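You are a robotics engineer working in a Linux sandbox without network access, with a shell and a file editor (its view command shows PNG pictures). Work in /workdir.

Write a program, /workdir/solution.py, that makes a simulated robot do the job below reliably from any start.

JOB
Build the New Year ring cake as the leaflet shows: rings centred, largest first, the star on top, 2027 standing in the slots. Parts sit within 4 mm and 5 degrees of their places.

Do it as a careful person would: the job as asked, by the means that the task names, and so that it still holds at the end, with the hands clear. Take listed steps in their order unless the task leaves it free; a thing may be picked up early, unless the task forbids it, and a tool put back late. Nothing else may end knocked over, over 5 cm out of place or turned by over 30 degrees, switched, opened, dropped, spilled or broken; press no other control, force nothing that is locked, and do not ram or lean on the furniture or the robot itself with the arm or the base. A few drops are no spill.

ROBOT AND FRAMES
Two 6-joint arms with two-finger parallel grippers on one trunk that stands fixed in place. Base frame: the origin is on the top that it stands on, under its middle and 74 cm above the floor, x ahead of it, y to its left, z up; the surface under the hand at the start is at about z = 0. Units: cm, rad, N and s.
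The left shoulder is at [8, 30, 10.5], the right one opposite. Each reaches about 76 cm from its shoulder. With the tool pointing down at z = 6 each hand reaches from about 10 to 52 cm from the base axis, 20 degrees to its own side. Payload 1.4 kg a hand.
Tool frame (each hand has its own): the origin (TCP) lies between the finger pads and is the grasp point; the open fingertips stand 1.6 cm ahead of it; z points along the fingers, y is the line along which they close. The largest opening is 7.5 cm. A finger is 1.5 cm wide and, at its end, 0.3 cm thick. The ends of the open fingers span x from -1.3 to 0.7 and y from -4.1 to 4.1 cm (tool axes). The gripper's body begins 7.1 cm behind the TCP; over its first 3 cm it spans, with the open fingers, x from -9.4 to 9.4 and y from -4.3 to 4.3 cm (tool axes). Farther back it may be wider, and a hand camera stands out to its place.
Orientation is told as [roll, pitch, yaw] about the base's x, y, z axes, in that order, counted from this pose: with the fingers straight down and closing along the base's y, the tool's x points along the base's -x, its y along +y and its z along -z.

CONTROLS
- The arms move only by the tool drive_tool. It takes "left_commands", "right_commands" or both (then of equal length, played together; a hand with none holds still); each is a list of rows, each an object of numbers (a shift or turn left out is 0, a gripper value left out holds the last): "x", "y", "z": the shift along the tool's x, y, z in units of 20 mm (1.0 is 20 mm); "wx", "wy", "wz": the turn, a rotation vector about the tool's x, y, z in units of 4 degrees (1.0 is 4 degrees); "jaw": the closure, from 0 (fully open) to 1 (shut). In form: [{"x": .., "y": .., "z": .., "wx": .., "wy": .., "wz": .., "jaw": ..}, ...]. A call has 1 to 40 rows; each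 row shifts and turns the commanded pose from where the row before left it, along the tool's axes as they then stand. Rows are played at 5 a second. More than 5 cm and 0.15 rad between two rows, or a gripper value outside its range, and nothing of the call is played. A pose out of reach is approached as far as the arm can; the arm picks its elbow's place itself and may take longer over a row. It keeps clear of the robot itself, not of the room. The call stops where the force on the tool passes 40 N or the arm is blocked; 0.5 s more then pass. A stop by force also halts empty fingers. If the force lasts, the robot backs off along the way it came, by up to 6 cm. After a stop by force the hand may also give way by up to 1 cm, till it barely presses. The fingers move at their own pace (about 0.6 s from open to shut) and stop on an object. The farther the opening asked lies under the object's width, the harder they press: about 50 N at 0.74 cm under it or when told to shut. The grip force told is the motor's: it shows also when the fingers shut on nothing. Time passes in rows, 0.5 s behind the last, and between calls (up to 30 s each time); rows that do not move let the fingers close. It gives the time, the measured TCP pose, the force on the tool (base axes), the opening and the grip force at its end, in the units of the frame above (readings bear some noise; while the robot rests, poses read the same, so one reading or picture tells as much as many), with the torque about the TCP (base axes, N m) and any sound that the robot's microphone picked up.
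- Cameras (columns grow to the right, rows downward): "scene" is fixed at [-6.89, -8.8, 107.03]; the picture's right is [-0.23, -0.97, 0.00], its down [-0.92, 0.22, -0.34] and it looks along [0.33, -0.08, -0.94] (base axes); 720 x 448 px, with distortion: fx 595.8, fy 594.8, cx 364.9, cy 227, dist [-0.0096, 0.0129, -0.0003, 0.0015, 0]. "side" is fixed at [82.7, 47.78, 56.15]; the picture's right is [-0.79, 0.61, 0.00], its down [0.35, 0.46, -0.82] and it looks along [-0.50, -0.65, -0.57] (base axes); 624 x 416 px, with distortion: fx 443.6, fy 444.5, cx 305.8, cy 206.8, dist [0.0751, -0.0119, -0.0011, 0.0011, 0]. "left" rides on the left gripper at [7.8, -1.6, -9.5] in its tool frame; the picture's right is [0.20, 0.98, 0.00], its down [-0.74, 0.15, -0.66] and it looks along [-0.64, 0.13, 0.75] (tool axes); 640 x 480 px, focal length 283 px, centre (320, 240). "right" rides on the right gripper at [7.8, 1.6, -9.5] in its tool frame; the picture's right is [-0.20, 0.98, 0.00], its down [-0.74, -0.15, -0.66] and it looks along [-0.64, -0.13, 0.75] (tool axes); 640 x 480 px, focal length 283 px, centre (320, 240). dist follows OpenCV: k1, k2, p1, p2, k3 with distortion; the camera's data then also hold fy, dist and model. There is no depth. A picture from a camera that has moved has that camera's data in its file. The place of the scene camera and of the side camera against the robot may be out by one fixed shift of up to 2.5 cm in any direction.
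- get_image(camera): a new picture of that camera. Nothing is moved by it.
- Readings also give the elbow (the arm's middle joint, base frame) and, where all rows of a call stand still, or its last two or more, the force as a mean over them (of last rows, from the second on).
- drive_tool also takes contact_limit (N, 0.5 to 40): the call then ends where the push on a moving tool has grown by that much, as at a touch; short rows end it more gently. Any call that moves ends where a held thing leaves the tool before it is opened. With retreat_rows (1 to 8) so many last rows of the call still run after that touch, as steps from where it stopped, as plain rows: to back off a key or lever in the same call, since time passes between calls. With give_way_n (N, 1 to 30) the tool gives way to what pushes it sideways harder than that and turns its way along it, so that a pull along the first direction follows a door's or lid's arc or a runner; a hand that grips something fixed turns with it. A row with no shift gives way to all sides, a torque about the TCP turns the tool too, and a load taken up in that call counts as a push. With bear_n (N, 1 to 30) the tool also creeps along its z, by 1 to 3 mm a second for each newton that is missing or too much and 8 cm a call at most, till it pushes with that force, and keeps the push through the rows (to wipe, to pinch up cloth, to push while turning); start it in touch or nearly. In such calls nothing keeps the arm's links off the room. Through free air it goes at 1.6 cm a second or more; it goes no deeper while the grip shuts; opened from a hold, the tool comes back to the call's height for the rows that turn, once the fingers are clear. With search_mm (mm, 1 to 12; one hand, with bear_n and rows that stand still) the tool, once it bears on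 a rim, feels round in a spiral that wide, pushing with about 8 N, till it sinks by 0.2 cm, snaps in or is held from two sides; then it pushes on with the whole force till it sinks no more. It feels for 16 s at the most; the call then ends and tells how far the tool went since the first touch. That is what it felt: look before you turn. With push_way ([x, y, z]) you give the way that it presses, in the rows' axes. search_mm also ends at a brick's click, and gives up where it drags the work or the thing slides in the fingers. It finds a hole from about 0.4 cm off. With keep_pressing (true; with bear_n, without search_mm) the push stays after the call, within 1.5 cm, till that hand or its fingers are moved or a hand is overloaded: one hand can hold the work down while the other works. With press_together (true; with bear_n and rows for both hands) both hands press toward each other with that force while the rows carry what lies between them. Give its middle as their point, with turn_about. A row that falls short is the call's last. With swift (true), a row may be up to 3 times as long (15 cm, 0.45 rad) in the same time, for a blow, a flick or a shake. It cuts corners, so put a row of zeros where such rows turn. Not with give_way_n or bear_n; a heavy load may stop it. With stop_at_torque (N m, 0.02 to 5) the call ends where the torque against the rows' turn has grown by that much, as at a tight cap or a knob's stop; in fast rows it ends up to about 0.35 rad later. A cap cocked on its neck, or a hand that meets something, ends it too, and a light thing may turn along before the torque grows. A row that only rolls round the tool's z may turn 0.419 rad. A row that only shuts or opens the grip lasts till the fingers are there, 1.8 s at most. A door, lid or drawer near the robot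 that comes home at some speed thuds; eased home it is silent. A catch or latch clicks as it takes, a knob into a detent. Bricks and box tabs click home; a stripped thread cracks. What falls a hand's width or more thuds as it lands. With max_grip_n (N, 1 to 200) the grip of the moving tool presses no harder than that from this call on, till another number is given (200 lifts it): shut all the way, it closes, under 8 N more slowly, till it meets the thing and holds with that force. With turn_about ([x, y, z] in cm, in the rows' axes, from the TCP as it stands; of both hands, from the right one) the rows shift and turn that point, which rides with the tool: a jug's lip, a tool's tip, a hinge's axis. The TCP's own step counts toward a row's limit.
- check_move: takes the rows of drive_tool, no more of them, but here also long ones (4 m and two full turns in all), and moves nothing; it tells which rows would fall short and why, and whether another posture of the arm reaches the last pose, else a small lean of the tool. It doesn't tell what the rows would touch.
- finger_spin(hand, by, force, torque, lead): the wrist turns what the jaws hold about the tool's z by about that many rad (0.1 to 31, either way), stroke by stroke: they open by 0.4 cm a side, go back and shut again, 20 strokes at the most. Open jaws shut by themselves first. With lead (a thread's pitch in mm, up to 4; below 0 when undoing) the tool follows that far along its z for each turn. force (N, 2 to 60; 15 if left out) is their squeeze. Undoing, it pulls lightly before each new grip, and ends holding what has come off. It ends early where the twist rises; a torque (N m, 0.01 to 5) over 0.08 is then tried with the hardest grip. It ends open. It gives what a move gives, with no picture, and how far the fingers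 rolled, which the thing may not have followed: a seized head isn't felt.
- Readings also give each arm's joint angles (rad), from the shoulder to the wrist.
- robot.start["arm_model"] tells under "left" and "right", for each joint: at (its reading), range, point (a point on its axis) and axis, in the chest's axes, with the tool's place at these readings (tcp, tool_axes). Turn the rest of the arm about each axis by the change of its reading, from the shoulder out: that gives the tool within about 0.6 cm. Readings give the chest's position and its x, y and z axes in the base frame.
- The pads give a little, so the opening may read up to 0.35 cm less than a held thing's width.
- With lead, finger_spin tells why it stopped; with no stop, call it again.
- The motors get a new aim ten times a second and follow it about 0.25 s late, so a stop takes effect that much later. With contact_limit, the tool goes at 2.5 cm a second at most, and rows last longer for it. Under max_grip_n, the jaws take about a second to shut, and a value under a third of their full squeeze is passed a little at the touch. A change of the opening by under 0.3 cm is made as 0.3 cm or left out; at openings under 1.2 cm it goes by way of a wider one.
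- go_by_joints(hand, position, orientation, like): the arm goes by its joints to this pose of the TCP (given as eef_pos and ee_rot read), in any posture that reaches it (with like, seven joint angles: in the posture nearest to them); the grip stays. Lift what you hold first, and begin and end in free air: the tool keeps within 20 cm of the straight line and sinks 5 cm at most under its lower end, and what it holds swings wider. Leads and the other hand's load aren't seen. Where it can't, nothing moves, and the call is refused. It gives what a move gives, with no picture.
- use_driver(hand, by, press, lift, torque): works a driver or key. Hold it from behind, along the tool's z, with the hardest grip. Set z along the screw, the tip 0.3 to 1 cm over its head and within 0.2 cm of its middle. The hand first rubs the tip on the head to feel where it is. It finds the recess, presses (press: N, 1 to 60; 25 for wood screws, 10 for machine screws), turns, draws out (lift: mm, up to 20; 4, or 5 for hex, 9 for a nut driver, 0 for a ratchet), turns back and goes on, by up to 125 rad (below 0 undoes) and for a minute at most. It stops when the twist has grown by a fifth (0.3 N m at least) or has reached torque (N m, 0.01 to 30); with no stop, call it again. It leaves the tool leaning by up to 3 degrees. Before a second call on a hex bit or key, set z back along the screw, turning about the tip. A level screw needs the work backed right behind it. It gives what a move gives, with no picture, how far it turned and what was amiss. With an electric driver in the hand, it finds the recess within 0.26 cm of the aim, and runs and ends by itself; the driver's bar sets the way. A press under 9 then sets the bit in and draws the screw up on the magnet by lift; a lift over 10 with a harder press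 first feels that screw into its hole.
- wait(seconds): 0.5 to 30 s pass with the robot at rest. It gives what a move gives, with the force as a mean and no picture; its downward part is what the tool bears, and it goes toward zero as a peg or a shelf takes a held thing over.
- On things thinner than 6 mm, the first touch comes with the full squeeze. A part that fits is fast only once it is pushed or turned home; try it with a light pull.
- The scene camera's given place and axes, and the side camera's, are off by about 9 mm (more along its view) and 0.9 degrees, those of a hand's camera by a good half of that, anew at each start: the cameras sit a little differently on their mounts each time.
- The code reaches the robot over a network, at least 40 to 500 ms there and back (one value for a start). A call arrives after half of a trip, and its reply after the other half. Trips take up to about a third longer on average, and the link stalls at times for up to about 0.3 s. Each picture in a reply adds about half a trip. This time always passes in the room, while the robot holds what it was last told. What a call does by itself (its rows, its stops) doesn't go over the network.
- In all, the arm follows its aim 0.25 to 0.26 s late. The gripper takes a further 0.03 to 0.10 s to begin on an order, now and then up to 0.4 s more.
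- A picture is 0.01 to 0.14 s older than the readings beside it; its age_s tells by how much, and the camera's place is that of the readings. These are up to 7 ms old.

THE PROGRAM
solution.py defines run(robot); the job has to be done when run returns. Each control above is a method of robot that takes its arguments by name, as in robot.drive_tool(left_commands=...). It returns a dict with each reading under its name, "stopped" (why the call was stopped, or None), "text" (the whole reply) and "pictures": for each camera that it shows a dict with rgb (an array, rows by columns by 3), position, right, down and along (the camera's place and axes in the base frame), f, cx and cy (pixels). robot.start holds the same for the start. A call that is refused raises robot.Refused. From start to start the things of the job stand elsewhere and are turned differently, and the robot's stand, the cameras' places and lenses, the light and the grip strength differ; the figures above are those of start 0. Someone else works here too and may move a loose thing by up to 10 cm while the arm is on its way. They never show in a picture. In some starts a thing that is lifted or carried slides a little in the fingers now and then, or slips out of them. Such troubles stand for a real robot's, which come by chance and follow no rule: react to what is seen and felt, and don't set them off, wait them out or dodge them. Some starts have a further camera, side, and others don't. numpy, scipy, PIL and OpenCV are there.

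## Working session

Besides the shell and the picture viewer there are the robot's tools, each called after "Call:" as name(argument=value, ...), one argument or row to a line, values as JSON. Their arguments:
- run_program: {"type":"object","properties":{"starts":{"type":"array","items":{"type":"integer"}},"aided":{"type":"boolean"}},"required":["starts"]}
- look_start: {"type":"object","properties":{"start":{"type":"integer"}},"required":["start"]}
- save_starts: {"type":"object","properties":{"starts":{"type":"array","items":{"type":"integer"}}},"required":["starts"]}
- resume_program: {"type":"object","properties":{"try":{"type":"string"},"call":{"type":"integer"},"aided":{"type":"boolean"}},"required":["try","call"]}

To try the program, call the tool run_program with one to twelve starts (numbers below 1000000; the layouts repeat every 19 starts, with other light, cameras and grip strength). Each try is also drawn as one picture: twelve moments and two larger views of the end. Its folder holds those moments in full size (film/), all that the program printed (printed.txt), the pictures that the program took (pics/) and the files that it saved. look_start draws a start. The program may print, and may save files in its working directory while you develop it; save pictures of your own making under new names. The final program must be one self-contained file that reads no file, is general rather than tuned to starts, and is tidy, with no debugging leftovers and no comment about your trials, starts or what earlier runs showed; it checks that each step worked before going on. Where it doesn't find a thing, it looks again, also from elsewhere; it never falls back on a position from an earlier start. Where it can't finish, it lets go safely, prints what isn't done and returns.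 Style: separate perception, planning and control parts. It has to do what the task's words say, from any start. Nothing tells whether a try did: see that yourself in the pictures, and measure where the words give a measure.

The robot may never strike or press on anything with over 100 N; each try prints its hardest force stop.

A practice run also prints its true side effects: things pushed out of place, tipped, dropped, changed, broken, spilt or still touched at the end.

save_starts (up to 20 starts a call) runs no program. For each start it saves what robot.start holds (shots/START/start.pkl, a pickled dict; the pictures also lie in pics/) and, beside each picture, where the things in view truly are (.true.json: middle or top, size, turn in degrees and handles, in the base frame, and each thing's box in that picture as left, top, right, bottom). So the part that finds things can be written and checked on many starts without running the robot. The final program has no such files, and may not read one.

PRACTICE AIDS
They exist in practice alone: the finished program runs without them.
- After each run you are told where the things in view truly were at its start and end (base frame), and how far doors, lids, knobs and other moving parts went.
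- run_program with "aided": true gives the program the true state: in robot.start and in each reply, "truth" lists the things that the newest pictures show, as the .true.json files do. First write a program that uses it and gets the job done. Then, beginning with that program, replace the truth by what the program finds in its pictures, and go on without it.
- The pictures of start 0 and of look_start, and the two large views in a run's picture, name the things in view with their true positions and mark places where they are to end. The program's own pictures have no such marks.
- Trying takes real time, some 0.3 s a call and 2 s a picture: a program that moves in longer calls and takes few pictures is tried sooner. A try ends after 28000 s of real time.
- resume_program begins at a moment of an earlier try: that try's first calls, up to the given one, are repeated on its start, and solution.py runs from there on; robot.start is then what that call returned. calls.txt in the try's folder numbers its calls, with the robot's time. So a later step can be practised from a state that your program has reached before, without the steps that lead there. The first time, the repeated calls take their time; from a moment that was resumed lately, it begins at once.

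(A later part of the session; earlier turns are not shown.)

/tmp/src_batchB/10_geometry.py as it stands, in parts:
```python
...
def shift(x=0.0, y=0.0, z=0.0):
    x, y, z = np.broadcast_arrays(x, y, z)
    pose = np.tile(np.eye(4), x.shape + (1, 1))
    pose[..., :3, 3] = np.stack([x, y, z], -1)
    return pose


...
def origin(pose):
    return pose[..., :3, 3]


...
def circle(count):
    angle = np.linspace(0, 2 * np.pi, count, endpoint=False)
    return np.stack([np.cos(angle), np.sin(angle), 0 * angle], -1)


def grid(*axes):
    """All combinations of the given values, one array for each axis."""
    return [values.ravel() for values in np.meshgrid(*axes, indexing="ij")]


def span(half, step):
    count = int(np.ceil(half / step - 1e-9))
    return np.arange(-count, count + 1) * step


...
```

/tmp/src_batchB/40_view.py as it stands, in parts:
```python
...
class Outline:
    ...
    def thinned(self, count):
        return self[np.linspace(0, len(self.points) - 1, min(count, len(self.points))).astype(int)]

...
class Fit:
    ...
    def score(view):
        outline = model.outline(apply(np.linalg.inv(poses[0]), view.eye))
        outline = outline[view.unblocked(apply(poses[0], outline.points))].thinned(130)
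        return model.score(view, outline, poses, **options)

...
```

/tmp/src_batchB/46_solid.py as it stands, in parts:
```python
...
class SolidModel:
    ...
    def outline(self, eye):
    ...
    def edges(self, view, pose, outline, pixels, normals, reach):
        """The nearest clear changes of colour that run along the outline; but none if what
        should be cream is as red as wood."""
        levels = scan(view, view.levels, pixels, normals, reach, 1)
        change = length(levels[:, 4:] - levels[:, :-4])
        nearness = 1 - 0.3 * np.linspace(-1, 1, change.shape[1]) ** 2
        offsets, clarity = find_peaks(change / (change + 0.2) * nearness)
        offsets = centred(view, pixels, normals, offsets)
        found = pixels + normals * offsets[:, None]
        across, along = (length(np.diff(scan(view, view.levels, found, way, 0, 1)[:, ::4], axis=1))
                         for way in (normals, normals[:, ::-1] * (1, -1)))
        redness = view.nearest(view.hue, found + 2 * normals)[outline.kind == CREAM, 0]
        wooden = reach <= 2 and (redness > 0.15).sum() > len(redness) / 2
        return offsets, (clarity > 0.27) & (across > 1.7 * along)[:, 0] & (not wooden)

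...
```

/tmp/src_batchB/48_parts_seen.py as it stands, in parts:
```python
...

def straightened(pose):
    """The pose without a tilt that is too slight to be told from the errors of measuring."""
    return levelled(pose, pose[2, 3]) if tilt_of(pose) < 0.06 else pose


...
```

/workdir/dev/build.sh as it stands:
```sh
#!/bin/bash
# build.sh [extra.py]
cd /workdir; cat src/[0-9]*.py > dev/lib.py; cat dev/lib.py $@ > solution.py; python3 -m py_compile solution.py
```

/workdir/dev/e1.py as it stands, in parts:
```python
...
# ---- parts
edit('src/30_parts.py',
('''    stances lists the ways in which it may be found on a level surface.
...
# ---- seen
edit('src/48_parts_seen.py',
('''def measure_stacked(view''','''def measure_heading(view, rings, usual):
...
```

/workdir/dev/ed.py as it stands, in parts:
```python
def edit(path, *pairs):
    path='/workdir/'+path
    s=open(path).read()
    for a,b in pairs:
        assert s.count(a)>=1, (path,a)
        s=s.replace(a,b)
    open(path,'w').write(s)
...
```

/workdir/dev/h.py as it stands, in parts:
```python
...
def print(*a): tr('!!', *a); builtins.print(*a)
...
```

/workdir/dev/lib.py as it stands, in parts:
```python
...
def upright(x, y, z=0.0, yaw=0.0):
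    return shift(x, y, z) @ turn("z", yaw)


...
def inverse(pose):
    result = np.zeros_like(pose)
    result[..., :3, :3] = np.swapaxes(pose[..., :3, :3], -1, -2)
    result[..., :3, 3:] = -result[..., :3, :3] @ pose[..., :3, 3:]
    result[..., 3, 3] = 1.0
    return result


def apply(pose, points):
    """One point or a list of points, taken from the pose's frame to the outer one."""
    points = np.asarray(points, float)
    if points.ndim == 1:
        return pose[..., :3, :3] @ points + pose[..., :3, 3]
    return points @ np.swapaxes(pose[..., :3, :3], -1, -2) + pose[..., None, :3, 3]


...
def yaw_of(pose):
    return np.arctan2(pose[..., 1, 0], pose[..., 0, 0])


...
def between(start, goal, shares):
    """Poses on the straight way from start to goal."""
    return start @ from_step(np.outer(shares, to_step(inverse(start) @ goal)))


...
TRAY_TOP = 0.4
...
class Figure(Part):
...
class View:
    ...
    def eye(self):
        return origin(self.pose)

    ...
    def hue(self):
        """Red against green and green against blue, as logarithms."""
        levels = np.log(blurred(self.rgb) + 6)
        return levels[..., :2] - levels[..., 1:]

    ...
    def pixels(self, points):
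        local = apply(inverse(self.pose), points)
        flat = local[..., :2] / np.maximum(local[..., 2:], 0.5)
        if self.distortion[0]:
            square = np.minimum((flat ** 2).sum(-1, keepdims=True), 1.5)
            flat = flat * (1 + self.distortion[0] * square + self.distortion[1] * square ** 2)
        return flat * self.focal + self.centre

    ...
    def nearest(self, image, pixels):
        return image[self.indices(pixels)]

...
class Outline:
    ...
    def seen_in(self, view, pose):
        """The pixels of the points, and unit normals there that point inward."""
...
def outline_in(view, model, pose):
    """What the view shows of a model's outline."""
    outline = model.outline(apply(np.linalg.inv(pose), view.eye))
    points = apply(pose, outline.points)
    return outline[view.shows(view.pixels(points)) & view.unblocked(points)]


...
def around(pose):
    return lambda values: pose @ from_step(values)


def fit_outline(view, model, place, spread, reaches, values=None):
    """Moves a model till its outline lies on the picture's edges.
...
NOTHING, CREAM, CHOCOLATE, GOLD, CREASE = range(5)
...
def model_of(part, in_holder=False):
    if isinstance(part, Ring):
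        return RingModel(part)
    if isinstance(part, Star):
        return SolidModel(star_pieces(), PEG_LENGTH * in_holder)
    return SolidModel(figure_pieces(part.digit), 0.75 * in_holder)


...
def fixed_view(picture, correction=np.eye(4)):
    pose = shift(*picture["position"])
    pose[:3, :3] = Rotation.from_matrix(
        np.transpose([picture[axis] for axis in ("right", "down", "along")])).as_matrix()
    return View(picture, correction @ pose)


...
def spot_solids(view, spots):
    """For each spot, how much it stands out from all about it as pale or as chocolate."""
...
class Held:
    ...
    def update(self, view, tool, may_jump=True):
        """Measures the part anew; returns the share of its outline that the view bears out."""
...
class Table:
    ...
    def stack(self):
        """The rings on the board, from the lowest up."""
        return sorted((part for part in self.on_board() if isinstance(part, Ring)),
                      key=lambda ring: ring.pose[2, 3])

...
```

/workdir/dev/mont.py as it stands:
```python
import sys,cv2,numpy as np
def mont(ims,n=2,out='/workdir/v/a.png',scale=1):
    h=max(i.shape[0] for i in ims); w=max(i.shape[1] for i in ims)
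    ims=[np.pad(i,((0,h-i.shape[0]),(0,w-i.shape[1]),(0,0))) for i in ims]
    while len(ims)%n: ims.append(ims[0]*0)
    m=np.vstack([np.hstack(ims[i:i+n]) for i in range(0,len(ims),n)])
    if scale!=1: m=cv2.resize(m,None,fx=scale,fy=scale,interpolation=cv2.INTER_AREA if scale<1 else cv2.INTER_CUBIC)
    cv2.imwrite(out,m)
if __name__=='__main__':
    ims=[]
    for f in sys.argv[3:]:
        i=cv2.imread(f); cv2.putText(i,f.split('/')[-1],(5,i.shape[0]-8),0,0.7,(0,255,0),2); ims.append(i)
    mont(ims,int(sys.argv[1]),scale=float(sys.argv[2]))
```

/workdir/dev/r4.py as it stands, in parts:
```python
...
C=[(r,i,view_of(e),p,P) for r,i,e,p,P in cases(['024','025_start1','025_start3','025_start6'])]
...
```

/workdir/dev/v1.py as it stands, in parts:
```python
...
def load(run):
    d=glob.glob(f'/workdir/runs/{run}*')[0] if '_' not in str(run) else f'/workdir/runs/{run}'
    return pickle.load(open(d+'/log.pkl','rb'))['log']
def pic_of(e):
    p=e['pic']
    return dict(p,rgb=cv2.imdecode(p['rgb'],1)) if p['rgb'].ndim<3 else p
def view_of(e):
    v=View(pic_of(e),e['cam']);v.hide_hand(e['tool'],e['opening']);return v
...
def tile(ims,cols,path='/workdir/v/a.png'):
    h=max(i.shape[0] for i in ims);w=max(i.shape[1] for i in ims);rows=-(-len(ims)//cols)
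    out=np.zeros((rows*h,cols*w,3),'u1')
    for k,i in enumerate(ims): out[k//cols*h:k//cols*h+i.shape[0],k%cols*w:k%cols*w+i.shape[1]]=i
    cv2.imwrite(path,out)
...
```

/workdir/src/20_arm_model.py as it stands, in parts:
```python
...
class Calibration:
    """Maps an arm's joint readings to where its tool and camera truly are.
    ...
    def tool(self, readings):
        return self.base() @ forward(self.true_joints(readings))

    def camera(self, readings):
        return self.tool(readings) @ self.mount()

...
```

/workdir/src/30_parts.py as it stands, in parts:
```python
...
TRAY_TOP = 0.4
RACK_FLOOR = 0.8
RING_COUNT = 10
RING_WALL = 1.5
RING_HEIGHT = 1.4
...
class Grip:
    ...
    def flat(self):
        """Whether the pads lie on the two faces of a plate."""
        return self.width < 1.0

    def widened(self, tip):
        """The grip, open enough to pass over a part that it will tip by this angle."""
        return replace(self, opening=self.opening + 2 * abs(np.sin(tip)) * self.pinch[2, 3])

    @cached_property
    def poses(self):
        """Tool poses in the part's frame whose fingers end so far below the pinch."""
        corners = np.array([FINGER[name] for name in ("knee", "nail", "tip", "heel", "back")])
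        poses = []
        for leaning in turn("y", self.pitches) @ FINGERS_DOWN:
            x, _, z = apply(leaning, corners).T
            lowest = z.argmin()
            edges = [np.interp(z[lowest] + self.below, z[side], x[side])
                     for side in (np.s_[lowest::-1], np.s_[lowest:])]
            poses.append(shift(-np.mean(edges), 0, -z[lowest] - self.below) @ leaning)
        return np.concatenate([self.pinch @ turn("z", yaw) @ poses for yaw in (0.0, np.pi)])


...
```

```bash
cd /workdir; for s in 312 316 319 304; do echo == $s; awk '/-- state 1/{exit} {print}' runs/054_start$s/trace.txt | cut -c1-220 | head -50; done
```

```text
== 312
  14 -- state 0 call 5
  48 calibrated left 9 [0.03 1.12] [ 0.39  0.09  0.43  2.4  -0.06 -1.07]
  95 calibrated right 9 [-0.59  1.61] [-0.92  0.46  0.41  0.7  -0.01 -0.71]
  95 look_at [19.6 -0.8  0.4] 0
 103 look_at [19.6 -0.8  0.4] 1
 108     #20 recognise star:56/43 star:57/44 star:58/41 star:54/43 star:26/11 0:87/0 0:71/0
 108       found the star [19.88 -0.08  0.34] Y179 err [-0.17  0.52 -0.11] T0/0
 108 look_at [ 22.8 -10.8   0.4] 0
 122 look_at [ 22.8 -10.8   0.4] 1
 129     #22 recognise 2:0/0/0/80
 129 look_at [ 22.8 -10.8   0.4] 2
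 148     #23 recognise
 148 look_at [-1.2 -2.8  0.4] 0
 163 look_at [-1.2 -2.8  0.4] 1
 171     #25 recognise
 171 look_at [-1.2 -2.8  0.4] 2
 190     #26 recognise
 190 look_at [ 20.  -22.4   0.4] 0
 206 look_at [ 20.  -22.4   0.4] 1
 211     #28 recognise 7:0/0/0/22 7:0/0/0/41
 211 look_at [ 20.  -22.4   0.4] 2
 229     #29 recognise
 248 look_at [ 22.8 -10.4   0.4] 0
 256 look_at [ 22.8 -10.4   0.4] 1
 264     #32 recognise
 264 look_at [ 22.8 -10.4   0.4] 2
 282     #33 recognise
 282 look_at [-1.2 -2.8  0.4] 0
 298 look_at [-1.2 -2.8  0.4] 1
 305     #35 recognise
 305 look_at [-1.2 -2.8  0.4] 2
 324     #36 recognise
 324 look_at [ 20.4 -22.4   0.4] 0
 340 look_at [ 20.4 -22.4   0.4] 1
 345     #38 recognise 7:0/0/0/37
 345 look_at [ 20.4 -22.4   0.4] 2
 364     #39 recognise
 382 look_at [34.4 32.8  0.4] 0
 394 look_at [34.4 32.8  0.4] 1
 403     #42 recognise 2:0/0/63/-48 2:0/0/83/0 0:0/0/85/0 0:0/0/89/0 7:0/0/22/-42 7:0/0/20/-43
 403 look_at [34.4 32.8  0.4] 2
 420     #43 recognise 2:0/19/0/0 2:0/34/0/0 2:0/37/0/0 2:0/82/0/0 0:0/39/0/0 0:0/69/0/89 0:2/-1/0/67 0:0/81/0/0 7:0/15/0/0 7:0/42/-41/0
 420       found a figure 0 [37.43 24.34  1.2 ] Y-89 err [18.4  52.77  0.39] T5/0
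 420 look_at [ 24.8 -13.2   0.4] 0
 435 look_at [ 24.8 -13.2   0.4] 1
 443     #45 recognise
 443 look_at [ 24.8 -13.2   0.4] 2
 453     #46 recognise
 453 look_at [ 22.4 -24.4   0.4] 0
 462 look_at [ 22.4 -24.4   0.4] 1
== 316
  15 -- state 0 call 5
  54 calibrated left 9 [ 4.45 -0.74] [ 0.89 -0.11  1.31  3.33 -0.84 -1.3 ]
 105 calibrated right 9 [ 4.21 -0.17] [ 0.9  -0.37  0.62  0.82  1.66 -1.81]
 105 look_at [29.6 -3.2  0.4] 0
 114 look_at [29.6 -3.2  0.4] 1
 119     #20 recognise star:61/59 star:49/43 star:58/56 star:-13/46 star:55/50 2:0/32 2:0/29 2:0/86 2:0/35 0:0/39 0:0/53 0:0/21 0:0/28 7:0/21 7:0/20 7:0/31 7:0/38
 119       found the star [29.8  -2.7   0.57] Y-177 err [0.03 0.15 0.12] T0/0
 119 look_at [ 24.  -30.    0.4] 0
 132 look_at [ 24.  -30.    0.4] 1
 138     #22 recognise 2:0/21/0/57 2:0/76/0/84 2:0/8/51/43 2:0/56/4/54 2:0/22/0/34 0:0/40/0/49 0:0/20/0/55 0:0/48/0/39 0:0/82/0/32 0:0/60/0/74 7:0/55/0/21 7:0/49/0/7 7:0/34/0/28 7:0/19/0/25
 138       found a figure 2 [ 23.44 -30.01   0.7 ] Y2 err [ 0.13 -5.86 -0.1 ] T0/0
 138       found a figure 0 [ 23.18 -24.15   0.86] Y-178 err [-0.33  6.11  0.06] T0/0
 138       found a figure 7 [ 23.52 -30.91  -0.51] Y0 err [  0.56 -18.15  -1.36] T10/0
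 138 look_at [ 22.8 -17.6   0.4] 0
 154 look_at [ 22.8 -17.6   0.4] 1
 160     #24 recognise 2:45/32/52/44 2:6/40/12/0 2:43/-18/19/0 2:-8/17/-16/0
 160       found a figure 2 [ 23.1  -18.05   0.79] Y1 err [-0.02  0.21 -0.01] T0/0
 160 look_at [ 44.01 -54.58   0.4 ] 0
 168 heading -102.2 -103.0 ring 0.87/187 ring 0.87/76 ring 0.94/150 ring 0.90/152 ring 0.91/20
 168 look_at [43.78  8.46  0.4 ] 0
 176 heading -89.1 -90.0 ring 0.89/68 ring 0.85/177 ring 0.84/144 ring 0.40/27 ring 0.92/95
== 319
  14 -- state 0 call 5
  49 calibrated left 9 [-2.25 -0.63] [ 0.9  -0.32  0.6  -1.36  1.88  0.78]
  99 calibrated right 9 [-2.66  0.36] [-0.49 -0.59  0.92 -3.3   1.   -4.87]
  99 look_at [18.4 -6.4  0.4] 0
 107 look_at [18.4 -6.4  0.4] 1
 113     #20 recognise star:55/50 star:51/49 star:47/40 star:20/34 star:-30/48 2:16/0 0:59/0 7:14/40
 113       found the star [18.86 -6.29  0.5 ] Y177 err [0.04 0.42 0.05] T0/0
 113 look_at [23.2 26.   0.4] 0
 130 look_at [23.2 26.   0.4] 1
 137     #22 recognise 7:-48/-8/19/-44
 137 look_at [23.2 26.   0.4] 2
 155     #23 recognise 2:-54/-7/0/70 7:-25/8/-32/36 7:-28/32/-22/0
 155 look_at [ 14.8 -23.6   0.4] 0
 171 look_at [ 14.8 -23.6   0.4] 1
 177     #25 recognise 2:0/0/55/14 2:0/0/60/20 2:0/0/49/6 7:0/0/42/10 7:0/0/-47/16
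 177 look_at [ 14.8 -23.6   0.4] 2
 194     #26 recognise 2:0/59/20/85 2:0/10/9/53 2:0/-48/5/26 2:0/47/14/22 0:0/-29/0/22 7:0/17/1/18 7:0/-13/-1/42 7:0/-9/0/43
 194       found a figure 2 [ 14.74 -23.06   0.89] Y2 err [0.18 0.01 0.09] T0/0
 194       found a figure 2 [ 15.02 -29.14   0.81] Y3 err [ 0.21 -0.08  0.01] T0/0
 194 look_at [23.2 26.   0.4] 0
 210 look_at [23.2 26.   0.4] 1
 218     #28 recognise 0:0/0/70/-52 0:0/0/22/-48 7:0/0/36/-29
 218 look_at [23.2 26.   0.4] 2
 232     #29 recognise 0:0/-11/-58/21 7:0/0/-31/48 7:0/1/-35/19 7:0/26/-34/15 7:0/-5/-39/23 7:0/23/-26/6
 232 look_at [ 14.8 -17.6   0.4] 0
 246 look_at [ 14.8 -17.6   0.4] 1
 251     #31 recognise 7:0/0/27/43 7:0/0/-20/41 7:0/0/24/40
 251       found a figure 7 [ 14.44 -17.     0.88] Y2 err [0.02 0.16 0.08] T0/0
 251 look_at [ 14.8 -17.6   0.4] 2
 267     #32 recognise
 267 look_at [38.8 25.6  0.4] 0
 275 look_at [38.8 25.6  0.4] 1
 283     #34 recognise 0:0/0/28/0 0:0/0/63/0 0:0/0/39/0
 283 look_at [38.8 25.6  0.4] 2
 295     #35 recognise 0:0/88/0/-50 0:0/36/0/-24 0:0/89/0/-33
 311 look_at [23.2 26.   0.4] 0
 322 look_at [23.2 26.   0.4] 1
 330     #38 recognise
 330 look_at [23.2 26.   0.4] 2
 342     #39 recognise
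 342 look_at [38.8 25.6  0.4] 0
 349 look_at [38.8 25.6  0.4] 1
 357     #41 recognise 0:0/75/-10/-49 0:0/-4/23/-56 0:0/-16/30/0 0:0/-13/45/0 0:0/34/-43/0
 357 look_at [38.8 25.6  0.4] 2
 369     #42 recognise 0:16/2/-68/-32 0:-16/86/0/-41 0:33/-9/-60/-53 0:19/46/-63/-34
 369 look_at [  6.4 -67.2   0.4] 0
 384 look_at [  6.4 -67.2   0.4] 1
 390     #44 recognise 0:0/0/0/81 0:0/0/0/82
 390 look_at [  6.4 -67.2   0.4] 2
 402     #45 recognise 0:0/0/88/37 0:0/0/81/-6 0:0/0/79/-23
== 304
  14 -- state 0 call 5
  47 calibrated left 9 [-2.57 -0.1 ] [ 1.98 -0.54 -0.04 -5.6   2.63  1.64]
  92 calibrated right 9 [1.54 0.32] [-0.62 -0.05  0.76  1.57 -0.93  2.89]
  92 look_at [25.6 -1.6  0.4] 0
  99 look_at [25.6 -1.6  0.4] 1
 104     #20 recognise star:64/51 star:61/52 star:59/48 star:60/55 2:-6/44 2:5/21 2:-6/52 2:6/76 0:49/-7 0:28/6 7:6/23 7:6/16
 104       found the star [25.95 -1.56  0.4 ] Y177 err [-0.03  0.06 -0.05] T0/0
 104 look_at [ 21.2 -11.6   0.4] 0
 117 look_at [ 21.2 -11.6   0.4] 1
 121     #22 recognise 2:4/30/0/-36 2:-7/34/0/-18 2:0/91/0/-37 2:61/20/0/-33 2:0/1/50/33 0:4/24/0/-19 0:87/17/0/-27 0:7/96/0/-16 0:9/25/0/-16 0:12/24/0/-21 7:5/35/0/46 7:11/58/0/-43 7:9/33/0/45 7:31/24/30/45 7:11/32/0/-1
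 121       found a figure 2 [ 20.85 -17.54   0.81] Y2 err [-0.04 -0.23  0.01] T0/0
 121       found a figure 7 [ 20.6  -11.34   0.67] Y7 err [ 0.02  0.08 -0.13] T0/0
 121 look_at [46.  31.6  0.4] 0
 139 look_at [46.  31.6  0.4] 1
 148     #24 recognise
 148 look_at [46.  31.6  0.4] 2
 159     #25 recognise 0:0/-38/-14/25 0:0/-47/-35/21 0:0/-46/-40/18 2:0/-27/-15/18 2:0/-46/-15/15 2:0/-37/-33/18
 159 look_at [ 22.  -23.2   0.4] 0
 172 look_at [ 22.  -23.2   0.4] 1
 177     #27 recognise 0:0/0/0/49 0:0/0/0/49 0:0/0/0/46 0:0/0/0/34 2:0/0/47/36 2:0/0/46/33
 177       found a figure 2 [ 21.17 -23.45   0.79] Y3 err [-0.12 -0.14 -0.01] T0/0
 177 look_at [ 22.  -23.2   0.4] 2
 193     #28 recognise 0:0/0/49/21 0:0/0/48/17 0:0/0/52/24 0:0/0/48/16 0:0/0/49/24
 193       found a figure 0 [ 21.61 -29.46   0.74] Y3 err [ 0.02 -0.14 -0.06] T0/0
 193 look_at [ 31.26 -52.93   0.4 ] 0
 204 heading -83.3 -83.0 ring 0.88/200 ring 0.76/59 ring 0.90/189 ring 0.92/87 ring 0.94/15
 204 look_at [39.86  9.17  0.4 ] 0
 211 heading -89.6 -90.0 ring 0.91/84 ring 0.89/182 ring 0.78/112 ring 0.86/24 ring 0.80/86
```

```bash
cd /workdir/dev; export OMP_NUM_THREADS=1; cat > f1.py <<'E'
from v1 import *
ims=[]
for run,idx in (('054_start312',(0,17,22,23,28,29)),('054_start319',(0,17,26))):
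    L=load(run)
    for i in idx:
        im=np.ascontiguousarray(pic_of(L[i])['rgb'][:,:,::-1]);cv2.putText(im,run[-3:]+' '+str(i),(5,20),0,.7,(0,255,255),2);ims.append(im[:480,:640])
tile(ims,3)
E
python3 f1.py
```

```text
(no output)
```

View /workdir/v/a.png

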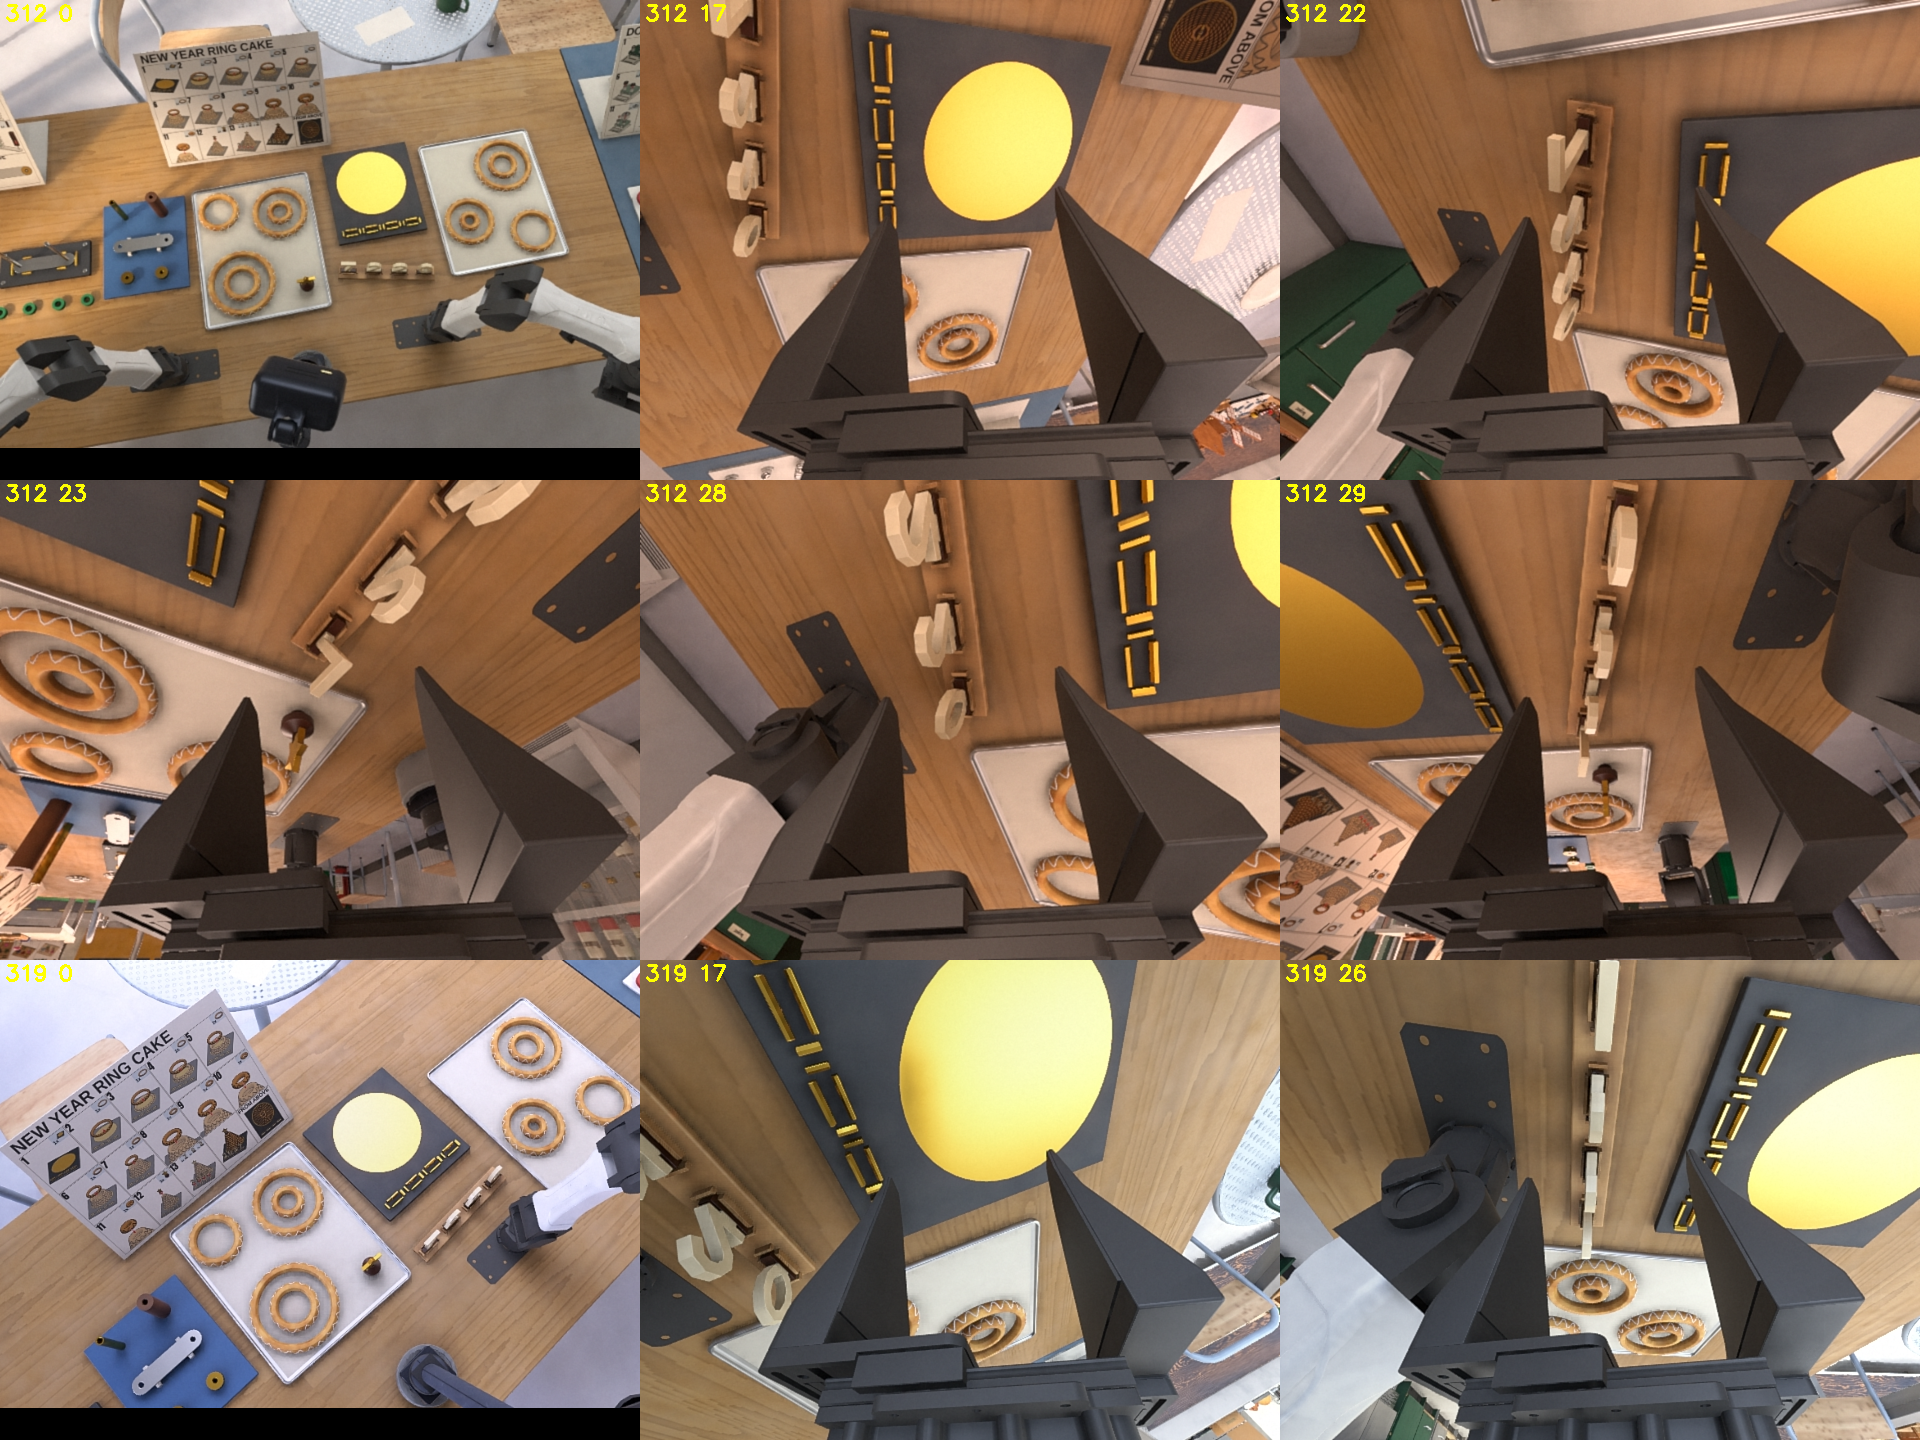

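```bash
cd /workdir/dev; export OMP_NUM_THREADS=1; ./build.sh; cat > f2.py <<'E'
from v1 import *
import os
runs=sorted(os.path.basename(d) for d in glob.glob('/workdir/runs/0[45][49]_*') if os.path.exists(d+'/log.pkl'))
out={}
for run in runs:
    D=pickle.load(open(f'/workdir/runs/{run}/log.pkl','rb'));L=D['log']
    S=pickle.load(open(f'/workdir/runs/{run}/states.pkl','rb'))
    if len(S)<2 or L[0]['tag']!='scene': continue
    s=S[1];views=[]
    for e in L:
        if e['tag']=='calibrate':
            a=s['arms'][e['side']=='left'];c=Calibration(np.eye(4),np.eye(4));vars(c).update(a['cal'])
            views.append(dict(pic=e['pic'],cam=c.camera(e['q']),tool=c.tool(e['q']),opening=e['opening'],side=e['side']))
    T=s['truth'] or S[0]['truth'];T=S[0]['truth']
    B=T['slate cake board'];tb=upright(*B['centre'][:2],0,np.radians(B['yaw']+90));board=s['table']['board'];C=board@inverse(tb)
    figs=sorted([(t['centre'][1],{'zero':'0','two':'2','seven':'7'}[t['name'].split()[-1]],C@upright(*t['centre'][:2],.8,np.radians(t['yaw']+90))) for t in T.values() if 'figure' in t['name']],key=lambda f:-f[0])
    looks=[e for e in L[:60] if e['tag']=='look_at' or e['tag']=='examine']
    out[run]=dict(scene=L[0],corr=s['corrections'],views=views,board=board,figs=[f[1:] for f in figs],parts=[p['pose'] for p in s['parts']])
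    rows=[]
    for e in views:
        v=view_of(e)
        fing=np.concatenate([v.nearest(v.hue,v.pixels(apply(e['tool'],[(x,sg*(e['opening']/2+y),z) for x,y,z in ((-1.5,.3,-2),(-2.5,.3,-2.5),(-1,.4,-3),(-3,.3,-4))]))) for sg in(-1,1)])
        body=v.hue[440:470,200:440].reshape(-1,2)
        for _,d,p in figs:
            m=model_of(Figure(d,0),True);f=fit_outline(v,m,around(p),[.2]*3+[.02]*3,(5,3,3));o=outline_in(v,m,f.pose)
            if len(o.points)>60 and f.share>.6:
                px,n=o.seen_in(v,f.pose);k=o.kind==CREAM
                if k.sum()>20: rows.append((e['side']=='left',np.median(v.nearest(v.hue,px+2*n)[k,0]),np.median(fing[:,0]),np.median(body[:,0]),np.percentile(v.nearest(v.hue,px-6*n)[k,0],70)))
    R=np.array(rows)
    for sd in(0,1):
        r=R[R[:,0]==sd] if len(R) else R
        if len(r): print(run,sd,len(r),'cream',np.percentile(r[:,1],[50,100]),'fing %.2f body %.2f wood %.2f'%tuple(np.median(r[:,2:],0)),'c-f',np.percentile(r[:,1]-r[:,2],[50,100]),'c-b',np.percentile(r[:,1]-r[:,3],[50,100]))
pickle.dump(out,open('/tmp/rack.pkl','wb'))
E
python3 f2.py
```

```text
049_start210 0 7 cream [0.13 0.15] fing 0.05 body 0.13 wood 0.25 c-f [0.08 0.1 ] c-b [0.01 0.04]
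049_start210 1 11 cream [0.1  0.12] fing 0.07 body 0.05 wood 0.26 c-f [0.03 0.05] c-b [0.05 0.07]
049_start211 0 15 cream [0.09 0.14] fing 0.02 body 0.06 wood 0.25 c-f [0.07 0.1 ] c-b [0.03 0.14]
049_start211 1 14 cream [0.09 0.13] fing 0.06 body 0.00 wood 0.22 c-f [0.03 0.07] c-b [0.08 0.11]
049_start215 0 17 cream [0.06 0.1 ] fing 0.00 body 0.02 wood 0.21 c-f [0.06 0.11] c-b [0.04 0.13]
049_start215 1 28 cream [0.04 0.07] fing 0.01 body -0.03 wood 0.22 c-f [0.03 0.05] c-b [0.07 0.1 ]
049_start219 0 12 cream [0.05 0.07] fing -0.03 body 0.01 wood 0.19 c-f [0.06 0.1 ] c-b [0.03 0.1 ]
049_start219 1 23 cream [0.07 0.09] fing 0.02 body -0.02 wood 0.25 c-f [0.06 0.09] c-b [0.1  0.14]
049_start220 0 9 cream [0.07 0.08] fing -0.02 body 0.04 wood 0.05 c-f [0.09 0.16] c-b [0.03 0.05]
049_start220 1 9 cream [0.03 0.07] fing -0.03 body -0.05 wood 0.20 c-f [0.05 0.09] c-b [0.08 0.11]
049_start222 0 7 cream [0.06 0.09] fing -0.01 body -0.02 wood 0.21 c-f [0.06 0.12] c-b [0.08 0.11]
049_start222 1 19 cream [0.12 0.16] fing 0.09 body 0.04 wood 0.30 c-f [0.03 0.07] c-b [0.08 0.12]
049_start223 0 9 cream [0.12 0.18] fing 0.08 body 0.08 wood 0.25 c-f [0.04 0.14] c-b [0.04 0.09]
049_start223 1 17 cream [0.11 0.12] fing 0.08 body 0.08 wood 0.23 c-f [0.02 0.04] c-b [0.03 0.05]
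049_start226 0 15 cream [0.11 0.13] fing 0.02 body 0.01 wood 0.23 c-f [0.08 0.14] c-b [0.07 0.14]
049_start226 1 19 cream [0.08 0.1 ] fing 0.05 body -0.01 wood 0.23 c-f [0.03 0.05] c-b [0.09 0.11]
054_start304 0 10 cream [0.11 0.18] fing 0.08 body 0.12 wood 0.23 c-f [0.02 0.12] c-b [0.03 0.09]
054_start304 1 13 cream [0.1  0.18] fing 0.09 body 0.03 wood 0.24 c-f [0.02 0.11] c-b [0.07 0.13]
054_start307 0 9 cream [0.14 0.21] fing 0.05 body 0.06 wood 0.23 c-f [0.11 0.18] c-b [0.08 0.15]
054_start307 1 16 cream [0.06 0.08] fing 0.02 body -0.00 wood 0.18 c-f [0.03 0.05] c-b [0.06 0.09]
054_start309 0 6 cream [0.1  0.16] fing 0.03 body 0.12 wood 0.21 c-f [0.07 0.13] c-b [-0.02  0.08]
054_start309 1 12 cream [0.08 0.09] fing 0.05 body 0.01 wood 0.21 c-f [0.04 0.06] c-b [0.08 0.09]
054_start310 0 14 cream [0.09 0.14] fing 0.03 body 0.03 wood 0.25 c-f [0.08 0.11] c-b [0.07 0.1 ]
054_start310 1 24 cream [0.06 0.14] fing 0.04 body 0.02 wood 0.26 c-f [0.02 0.09] c-b [0.04 0.11]
054_start312 0 13 cream [0.24 0.3 ] fing 0.20 body 0.25 wood 0.37 c-f [0.04 0.13] c-b [0.02 0.06]
054_start312 1 13 cream [0.09 0.11] fing 0.07 body 0.04 wood 0.24 c-f [0.02 0.06] c-b [0.05 0.07]
054_start313 0 12 cream [0.11 0.14] fing 0.03 body 0.09 wood 0.24 c-f [0.08 0.13] c-b [0.05 0.12]
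054_start313 1 19 cream [0.08 0.15] fing 0.06 body -0.00 wood 0.24 c-f [0.03 0.09] c-b [0.08 0.14]
054_start314 0 11 cream [0.13 0.15] fing 0.07 body 0.08 wood 0.28 c-f [0.06 0.08] c-b [0.05 0.13]
054_start314 1 22 cream [0.11 0.15] fing 0.08 body 0.03 wood 0.28 c-f [0.03 0.08] c-b [0.08 0.11]
054_start315 0 9 cream [0.05 0.06] fing -0.08 body 0.01 wood 0.11 c-f [0.12 0.13] c-b [0.04 0.11]
054_start315 1 9 cream [0.06 0.09] fing 0.01 body -0.01 wood 0.21 c-f [0.05 0.08] c-b [0.06 0.1 ]
054_start316 0 8 cream [0.12 0.16] fing 0.02 body 0.14 wood 0.22 c-f [0.11 0.17] c-b [-0.03  0.07]
054_start316 1 14 cream [0.05 0.06] fing -0.00 body -0.00 wood 0.23 c-f [0.04 0.06] c-b [0.05 0.07]
054_start319 0 11 cream [0.07 0.12] fing 0.02 body -0.03 wood 0.22 c-f [0.05 0.15] c-b [0.1  0.12]
054_start319 1 18 cream [0.05 0.07] fing 0.01 body 0.01 wood 0.20 c-f [0.04 0.06] c-b [0.04 0.07]
054_start320 0 22 cream [0.02 0.07] fing -0.07 body -0.07 wood 0.14 c-f [0.09 0.15] c-b [0.08 0.13]
054_start320 1 26 cream [0.07 0.11] fing 0.03 body -0.02 wood 0.24 c-f [0.04 0.07] c-b [0.09 0.12]
054_start322 0 11 cream [0.05 0.1 ] fing -0.01 body 0.00 wood 0.19 c-f [0.05 0.13] c-b [0.04 0.12]
054_start322 1 14 cream [0.04 0.04] fing -0.02 body -0.07 wood 0.19 c-f [0.05 0.07] c-b [0.11 0.11]
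```

```bash
cd /workdir; export OMP_NUM_THREADS=1; cat > /tmp/e.py <<'E'
import sys; sys.path.insert(0,'dev')
from ed import edit,cut
edit('src/40_view.py',('''    @cached_property
    def levels(self):''','''    @cached_property
    def redness(self):
        """Red against green, beyond what the light gives to the grey gripper in a hand's view."""
        return self.hue[..., 0] - max(np.median(self.hue[-40:-10, 200:-200, 0]), 0.0)

    @cached_property
    def levels(self):'''))
edit('src/46_solid.py',("redness = view.nearest(view.hue, found + 2 * normals)[outline.kind == CREAM, 0]","redness = view.nearest(view.redness, found + 2 * normals)[outline.kind == CREAM]"),
("(redness > 0.15).sum()","(redness > 0.16).sum()"))
edit('src/30_parts.py',("RACK_FLOOR = 0.8\n","RACK_FLOOR = 0.8\nRACK_SEATS = shift(0, np.array([9.0, 3.0, -3.0, -9.0]))\n"))
edit('src/48_parts_seen.py',('''def straightened(pose):''','''def rack_leads(views, figure, board):
    """Poses of the rack at whose seats the views show the most of what is like a figure."""
    model = model_of(figure, True)
    ways = np.stack(grid(span(36, 0.5), span(36, 0.5), (RACK_FLOOR,)), -1)
    spots, side = apply(board, ways), len(span(36, 0.5))
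    likeness = sum(model.score(view, model.outline(
        apply(inverse(board @ shift(-20)), view.eye)).thinned(24), board @ shift(*ways.T), True)
        for view in views)
    return likeness, ways


def straightened(pose):'''))
E
python3 /tmp/e.py; sed -n 1,133p src/10_geometry.py | grep -A6 -E '^def (grid|span|shift|spots_about|upright)\b'; cd dev; ./build.sh; cat > f3.py <<'E'
from v1 import *
import time
D=pickle.load(open('/tmp/rack.pkl','rb'));ims=[]
for run,d in list(D.items()):
    t0=time.time();views=[view_of(e) for e in d['views']];board=d['board']
    lk,ways=rack_leads(views,Figure('2',0),board);n=len(span(36,.5))
    im=cv2.applyColorMap(np.clip(lk.reshape(n,n)*60,0,255).astype('u1'),2);im=cv2.resize(im,None,fx=2.5,fy=2.5)
    for _,p in d['figs']:
        x,y,_=apply(inverse(board),origin(p));cv2.circle(im,(int((y+36.25)*5),int((x+36.25)*5)),7,(255,255,255),1)
    cv2.putText(im,run[-3:],(5,350),0,.7,(255,255,255),2);ims.append(im);print(run,len(views),round(time.time()-t0,1),end='; ')
tile(ims,5)
E
python3 f3.py
```

```text
def shift(x=0.0, y=0.0, z=0.0):
    x, y, z = np.broadcast_arrays(x, y, z)
    pose = np.tile(np.eye(4), x.shape + (1, 1))
    pose[..., :3, 3] = np.stack([x, y, z], -1)
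    return pose


--
def upright(x, y, z=0.0, yaw=0.0):
    return shift(x, y, z) @ turn("z", yaw)


def from_step(step):
    """The pose for six numbers: a shift and a rotation vector."""
    step = np.array(step, float)
--
def grid(*axes):
    """All combinations of the given values, one array for each axis."""
    return [values.ravel() for values in np.meshgrid(*axes, indexing="ij")]


def span(half, step):
    count = int(np.ceil(half / step - 1e-9))
    return np.arange(-count, count + 1) * step


def spots_about(middle, radius, step):
    offsets = np.stack(grid(span(radius, step), span(radius, step), (0.0,)), -1)
    return middle + offsets[length(offsets) <= radius]


def between(start, goal, shares):
    """Poses on the straight way from start to goal."""
049_start210 18 3.8; 049_start211 18 3.6; 049_start215 18 3.6; 049_start219 18 3.6; 049_start220 18 3.4; 049_start222 18 3.3; 049_start223 18 3.4; 049_start226 18 3.5; 054_start304 18 3.5; 054_start307 18 3.5; 054_start309 18 3.5; 054_start310 18 3.5; 054_start312 18 3.5; 054_start313 18 3.5; 054_start314 18 3.5; 054_start315 18 3.4; 054_start316 18 3.6; 054_start319 18 3.6; 054_start320 18 3.7; 054_start322 18 3.7; 
```

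View /workdir/v/a.png

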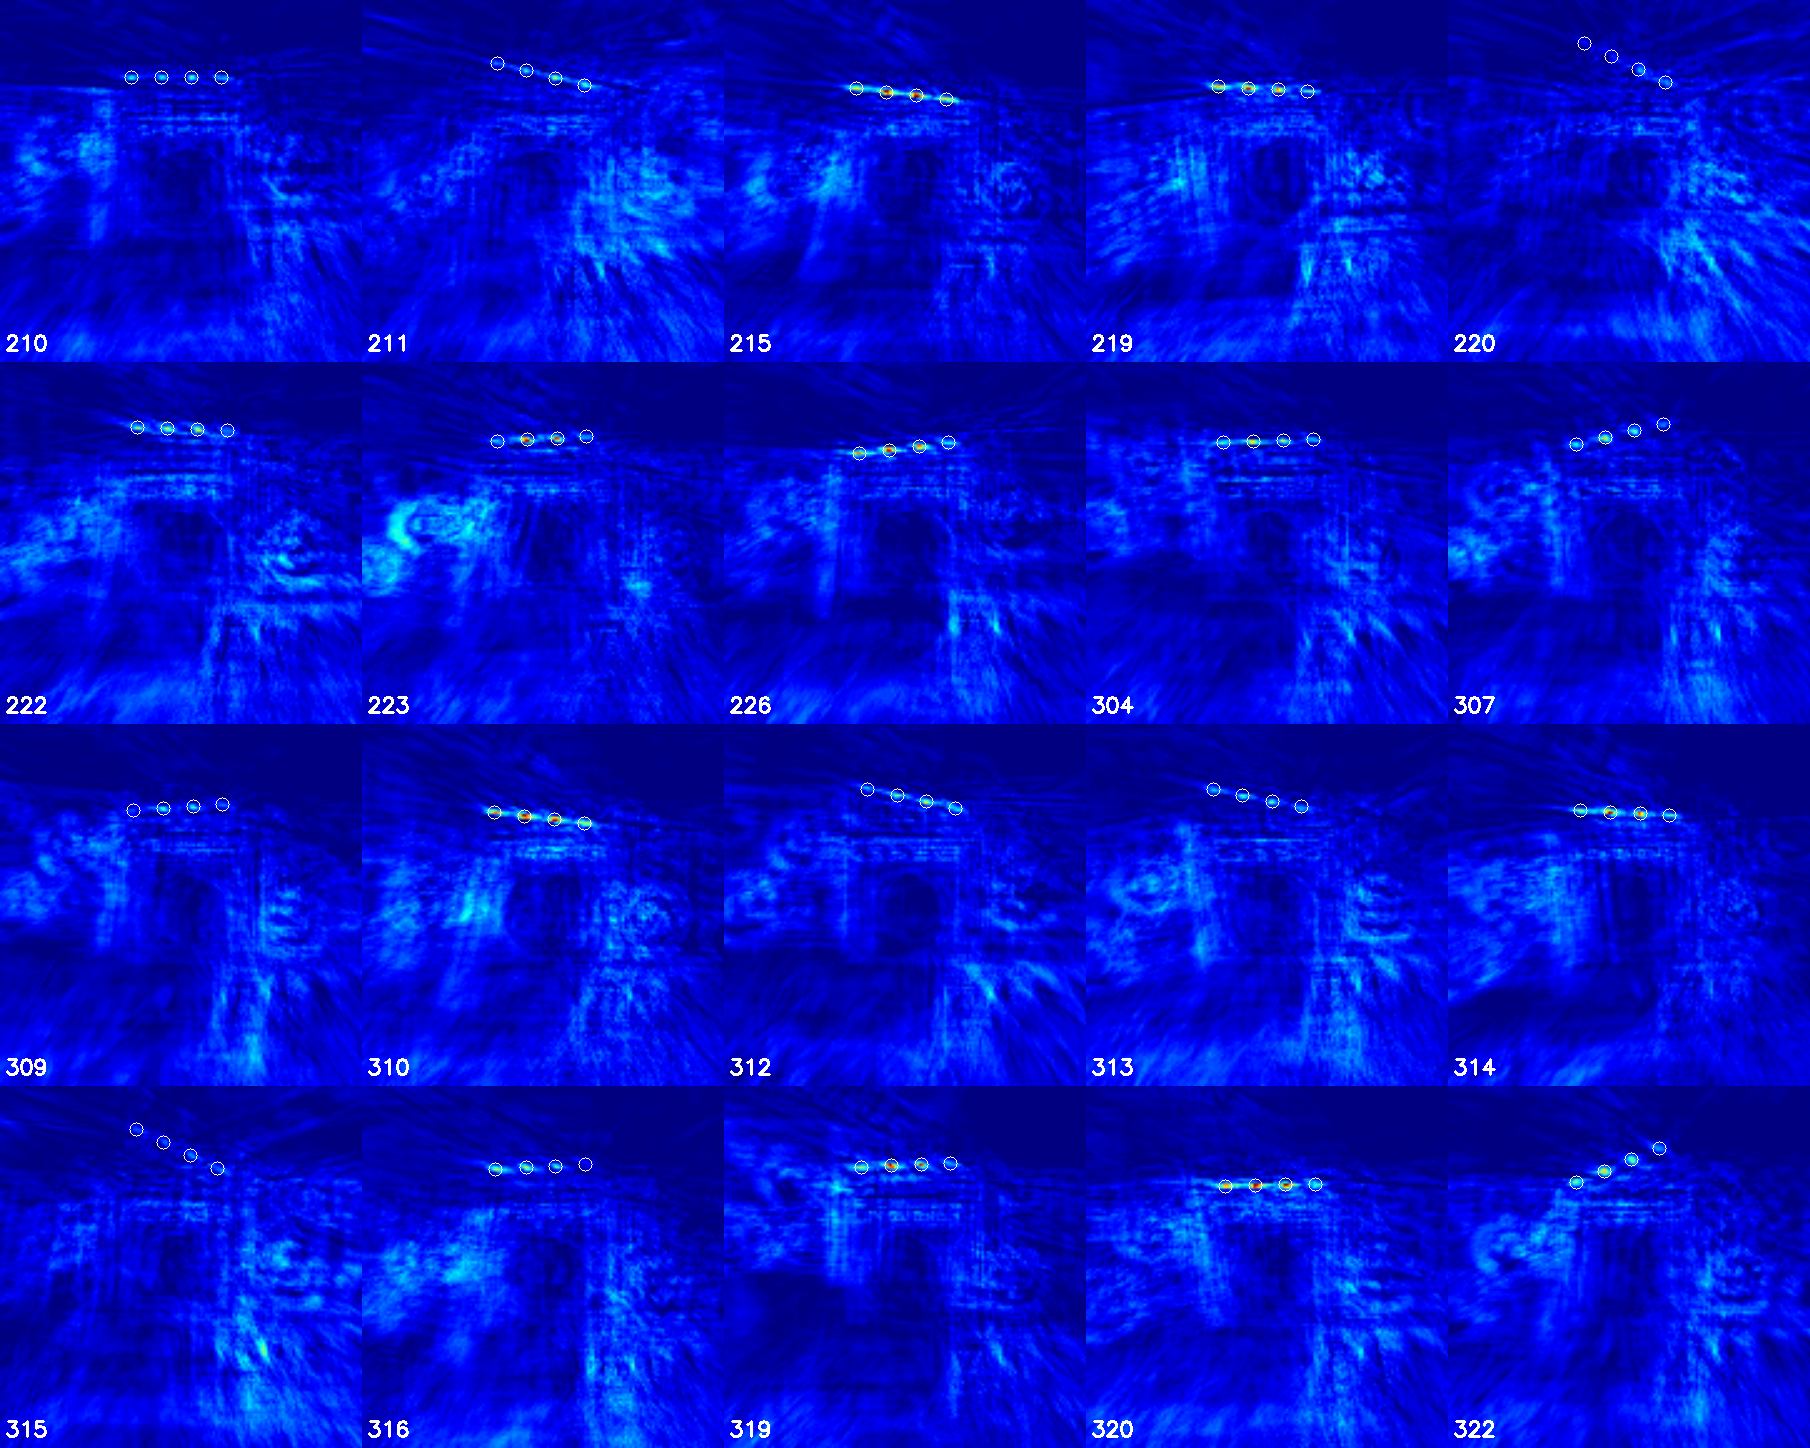

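```bash
cd /workdir/dev; export OMP_NUM_THREADS=1; cat > f4.py <<'E'
from v1 import *
import time
D=pickle.load(open('/tmp/rack.pkl','rb'))
def rack_poses(board):
    x,y,yaw=grid(span(32,.4),span(32,.4),span(.8,.04))
    return x,y,yaw
from scipy import ndimage
for run,d in list(D.items()):
    t0=time.time();board=d['board'];sv=fixed_view(pic_of(d['scene']),d['corr']['scene'])
    ax=span(42,.4);n=len(ax);ways=np.stack(grid(ax,ax,(TRAY_TOP,)),-1)
    spots=apply(board,ways)
    m=np.clip(spot_solids(sv,spots),-.3,.3).reshape(n,n)
    m=ndimage.maximum_filter(m,3)
    best=[]
    yaws=span(np.pi/2,.04)
    S=np.array([sum(ndimage.shift(m,np.array([np.sin(a),-np.cos(a)])*s/.4,order=1,cval=-.3) for s in(-9,-3,3,9)) for a in yaws])
    true=inverse(board)@between(d['figs'][0][1],d['figs'][3][1],.5)
    out=[]
    X,Y=np.meshgrid(ax,ax,indexing='ij')
    for k in range(3):
        a,i,j=np.unravel_index(S.argmax(),S.shape);out.append('%.2f e%.1f y%.2f'%(S.max(),np.hypot(ax[i]-true[0,3],ax[j]-true[1,3]),yaws[a]-yaw_of(true)))
        S[:,np.hypot(X-ax[i],Y-ax[j])<4]=-9
    print(run,out,round(time.time()-t0,1))
E
python3 f4.py
```

```text
Traceback (most recent call last):
  File "/workdir/dev/f4.py", line 21, in <module>
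    a,i,j=np.unravel_index(S.argmax(),S.shape);out.append('%.2f e%.1f y%.2f'%(S.max(),np.hypot(ax[i]-true[0,3],ax[j]-true[1,3]),yaws[a]-yaw_of(true)))
                                                                                                                     ~~~~^^^^^
IndexError: index 1 is out of bounds for axis 0 with size 1
```

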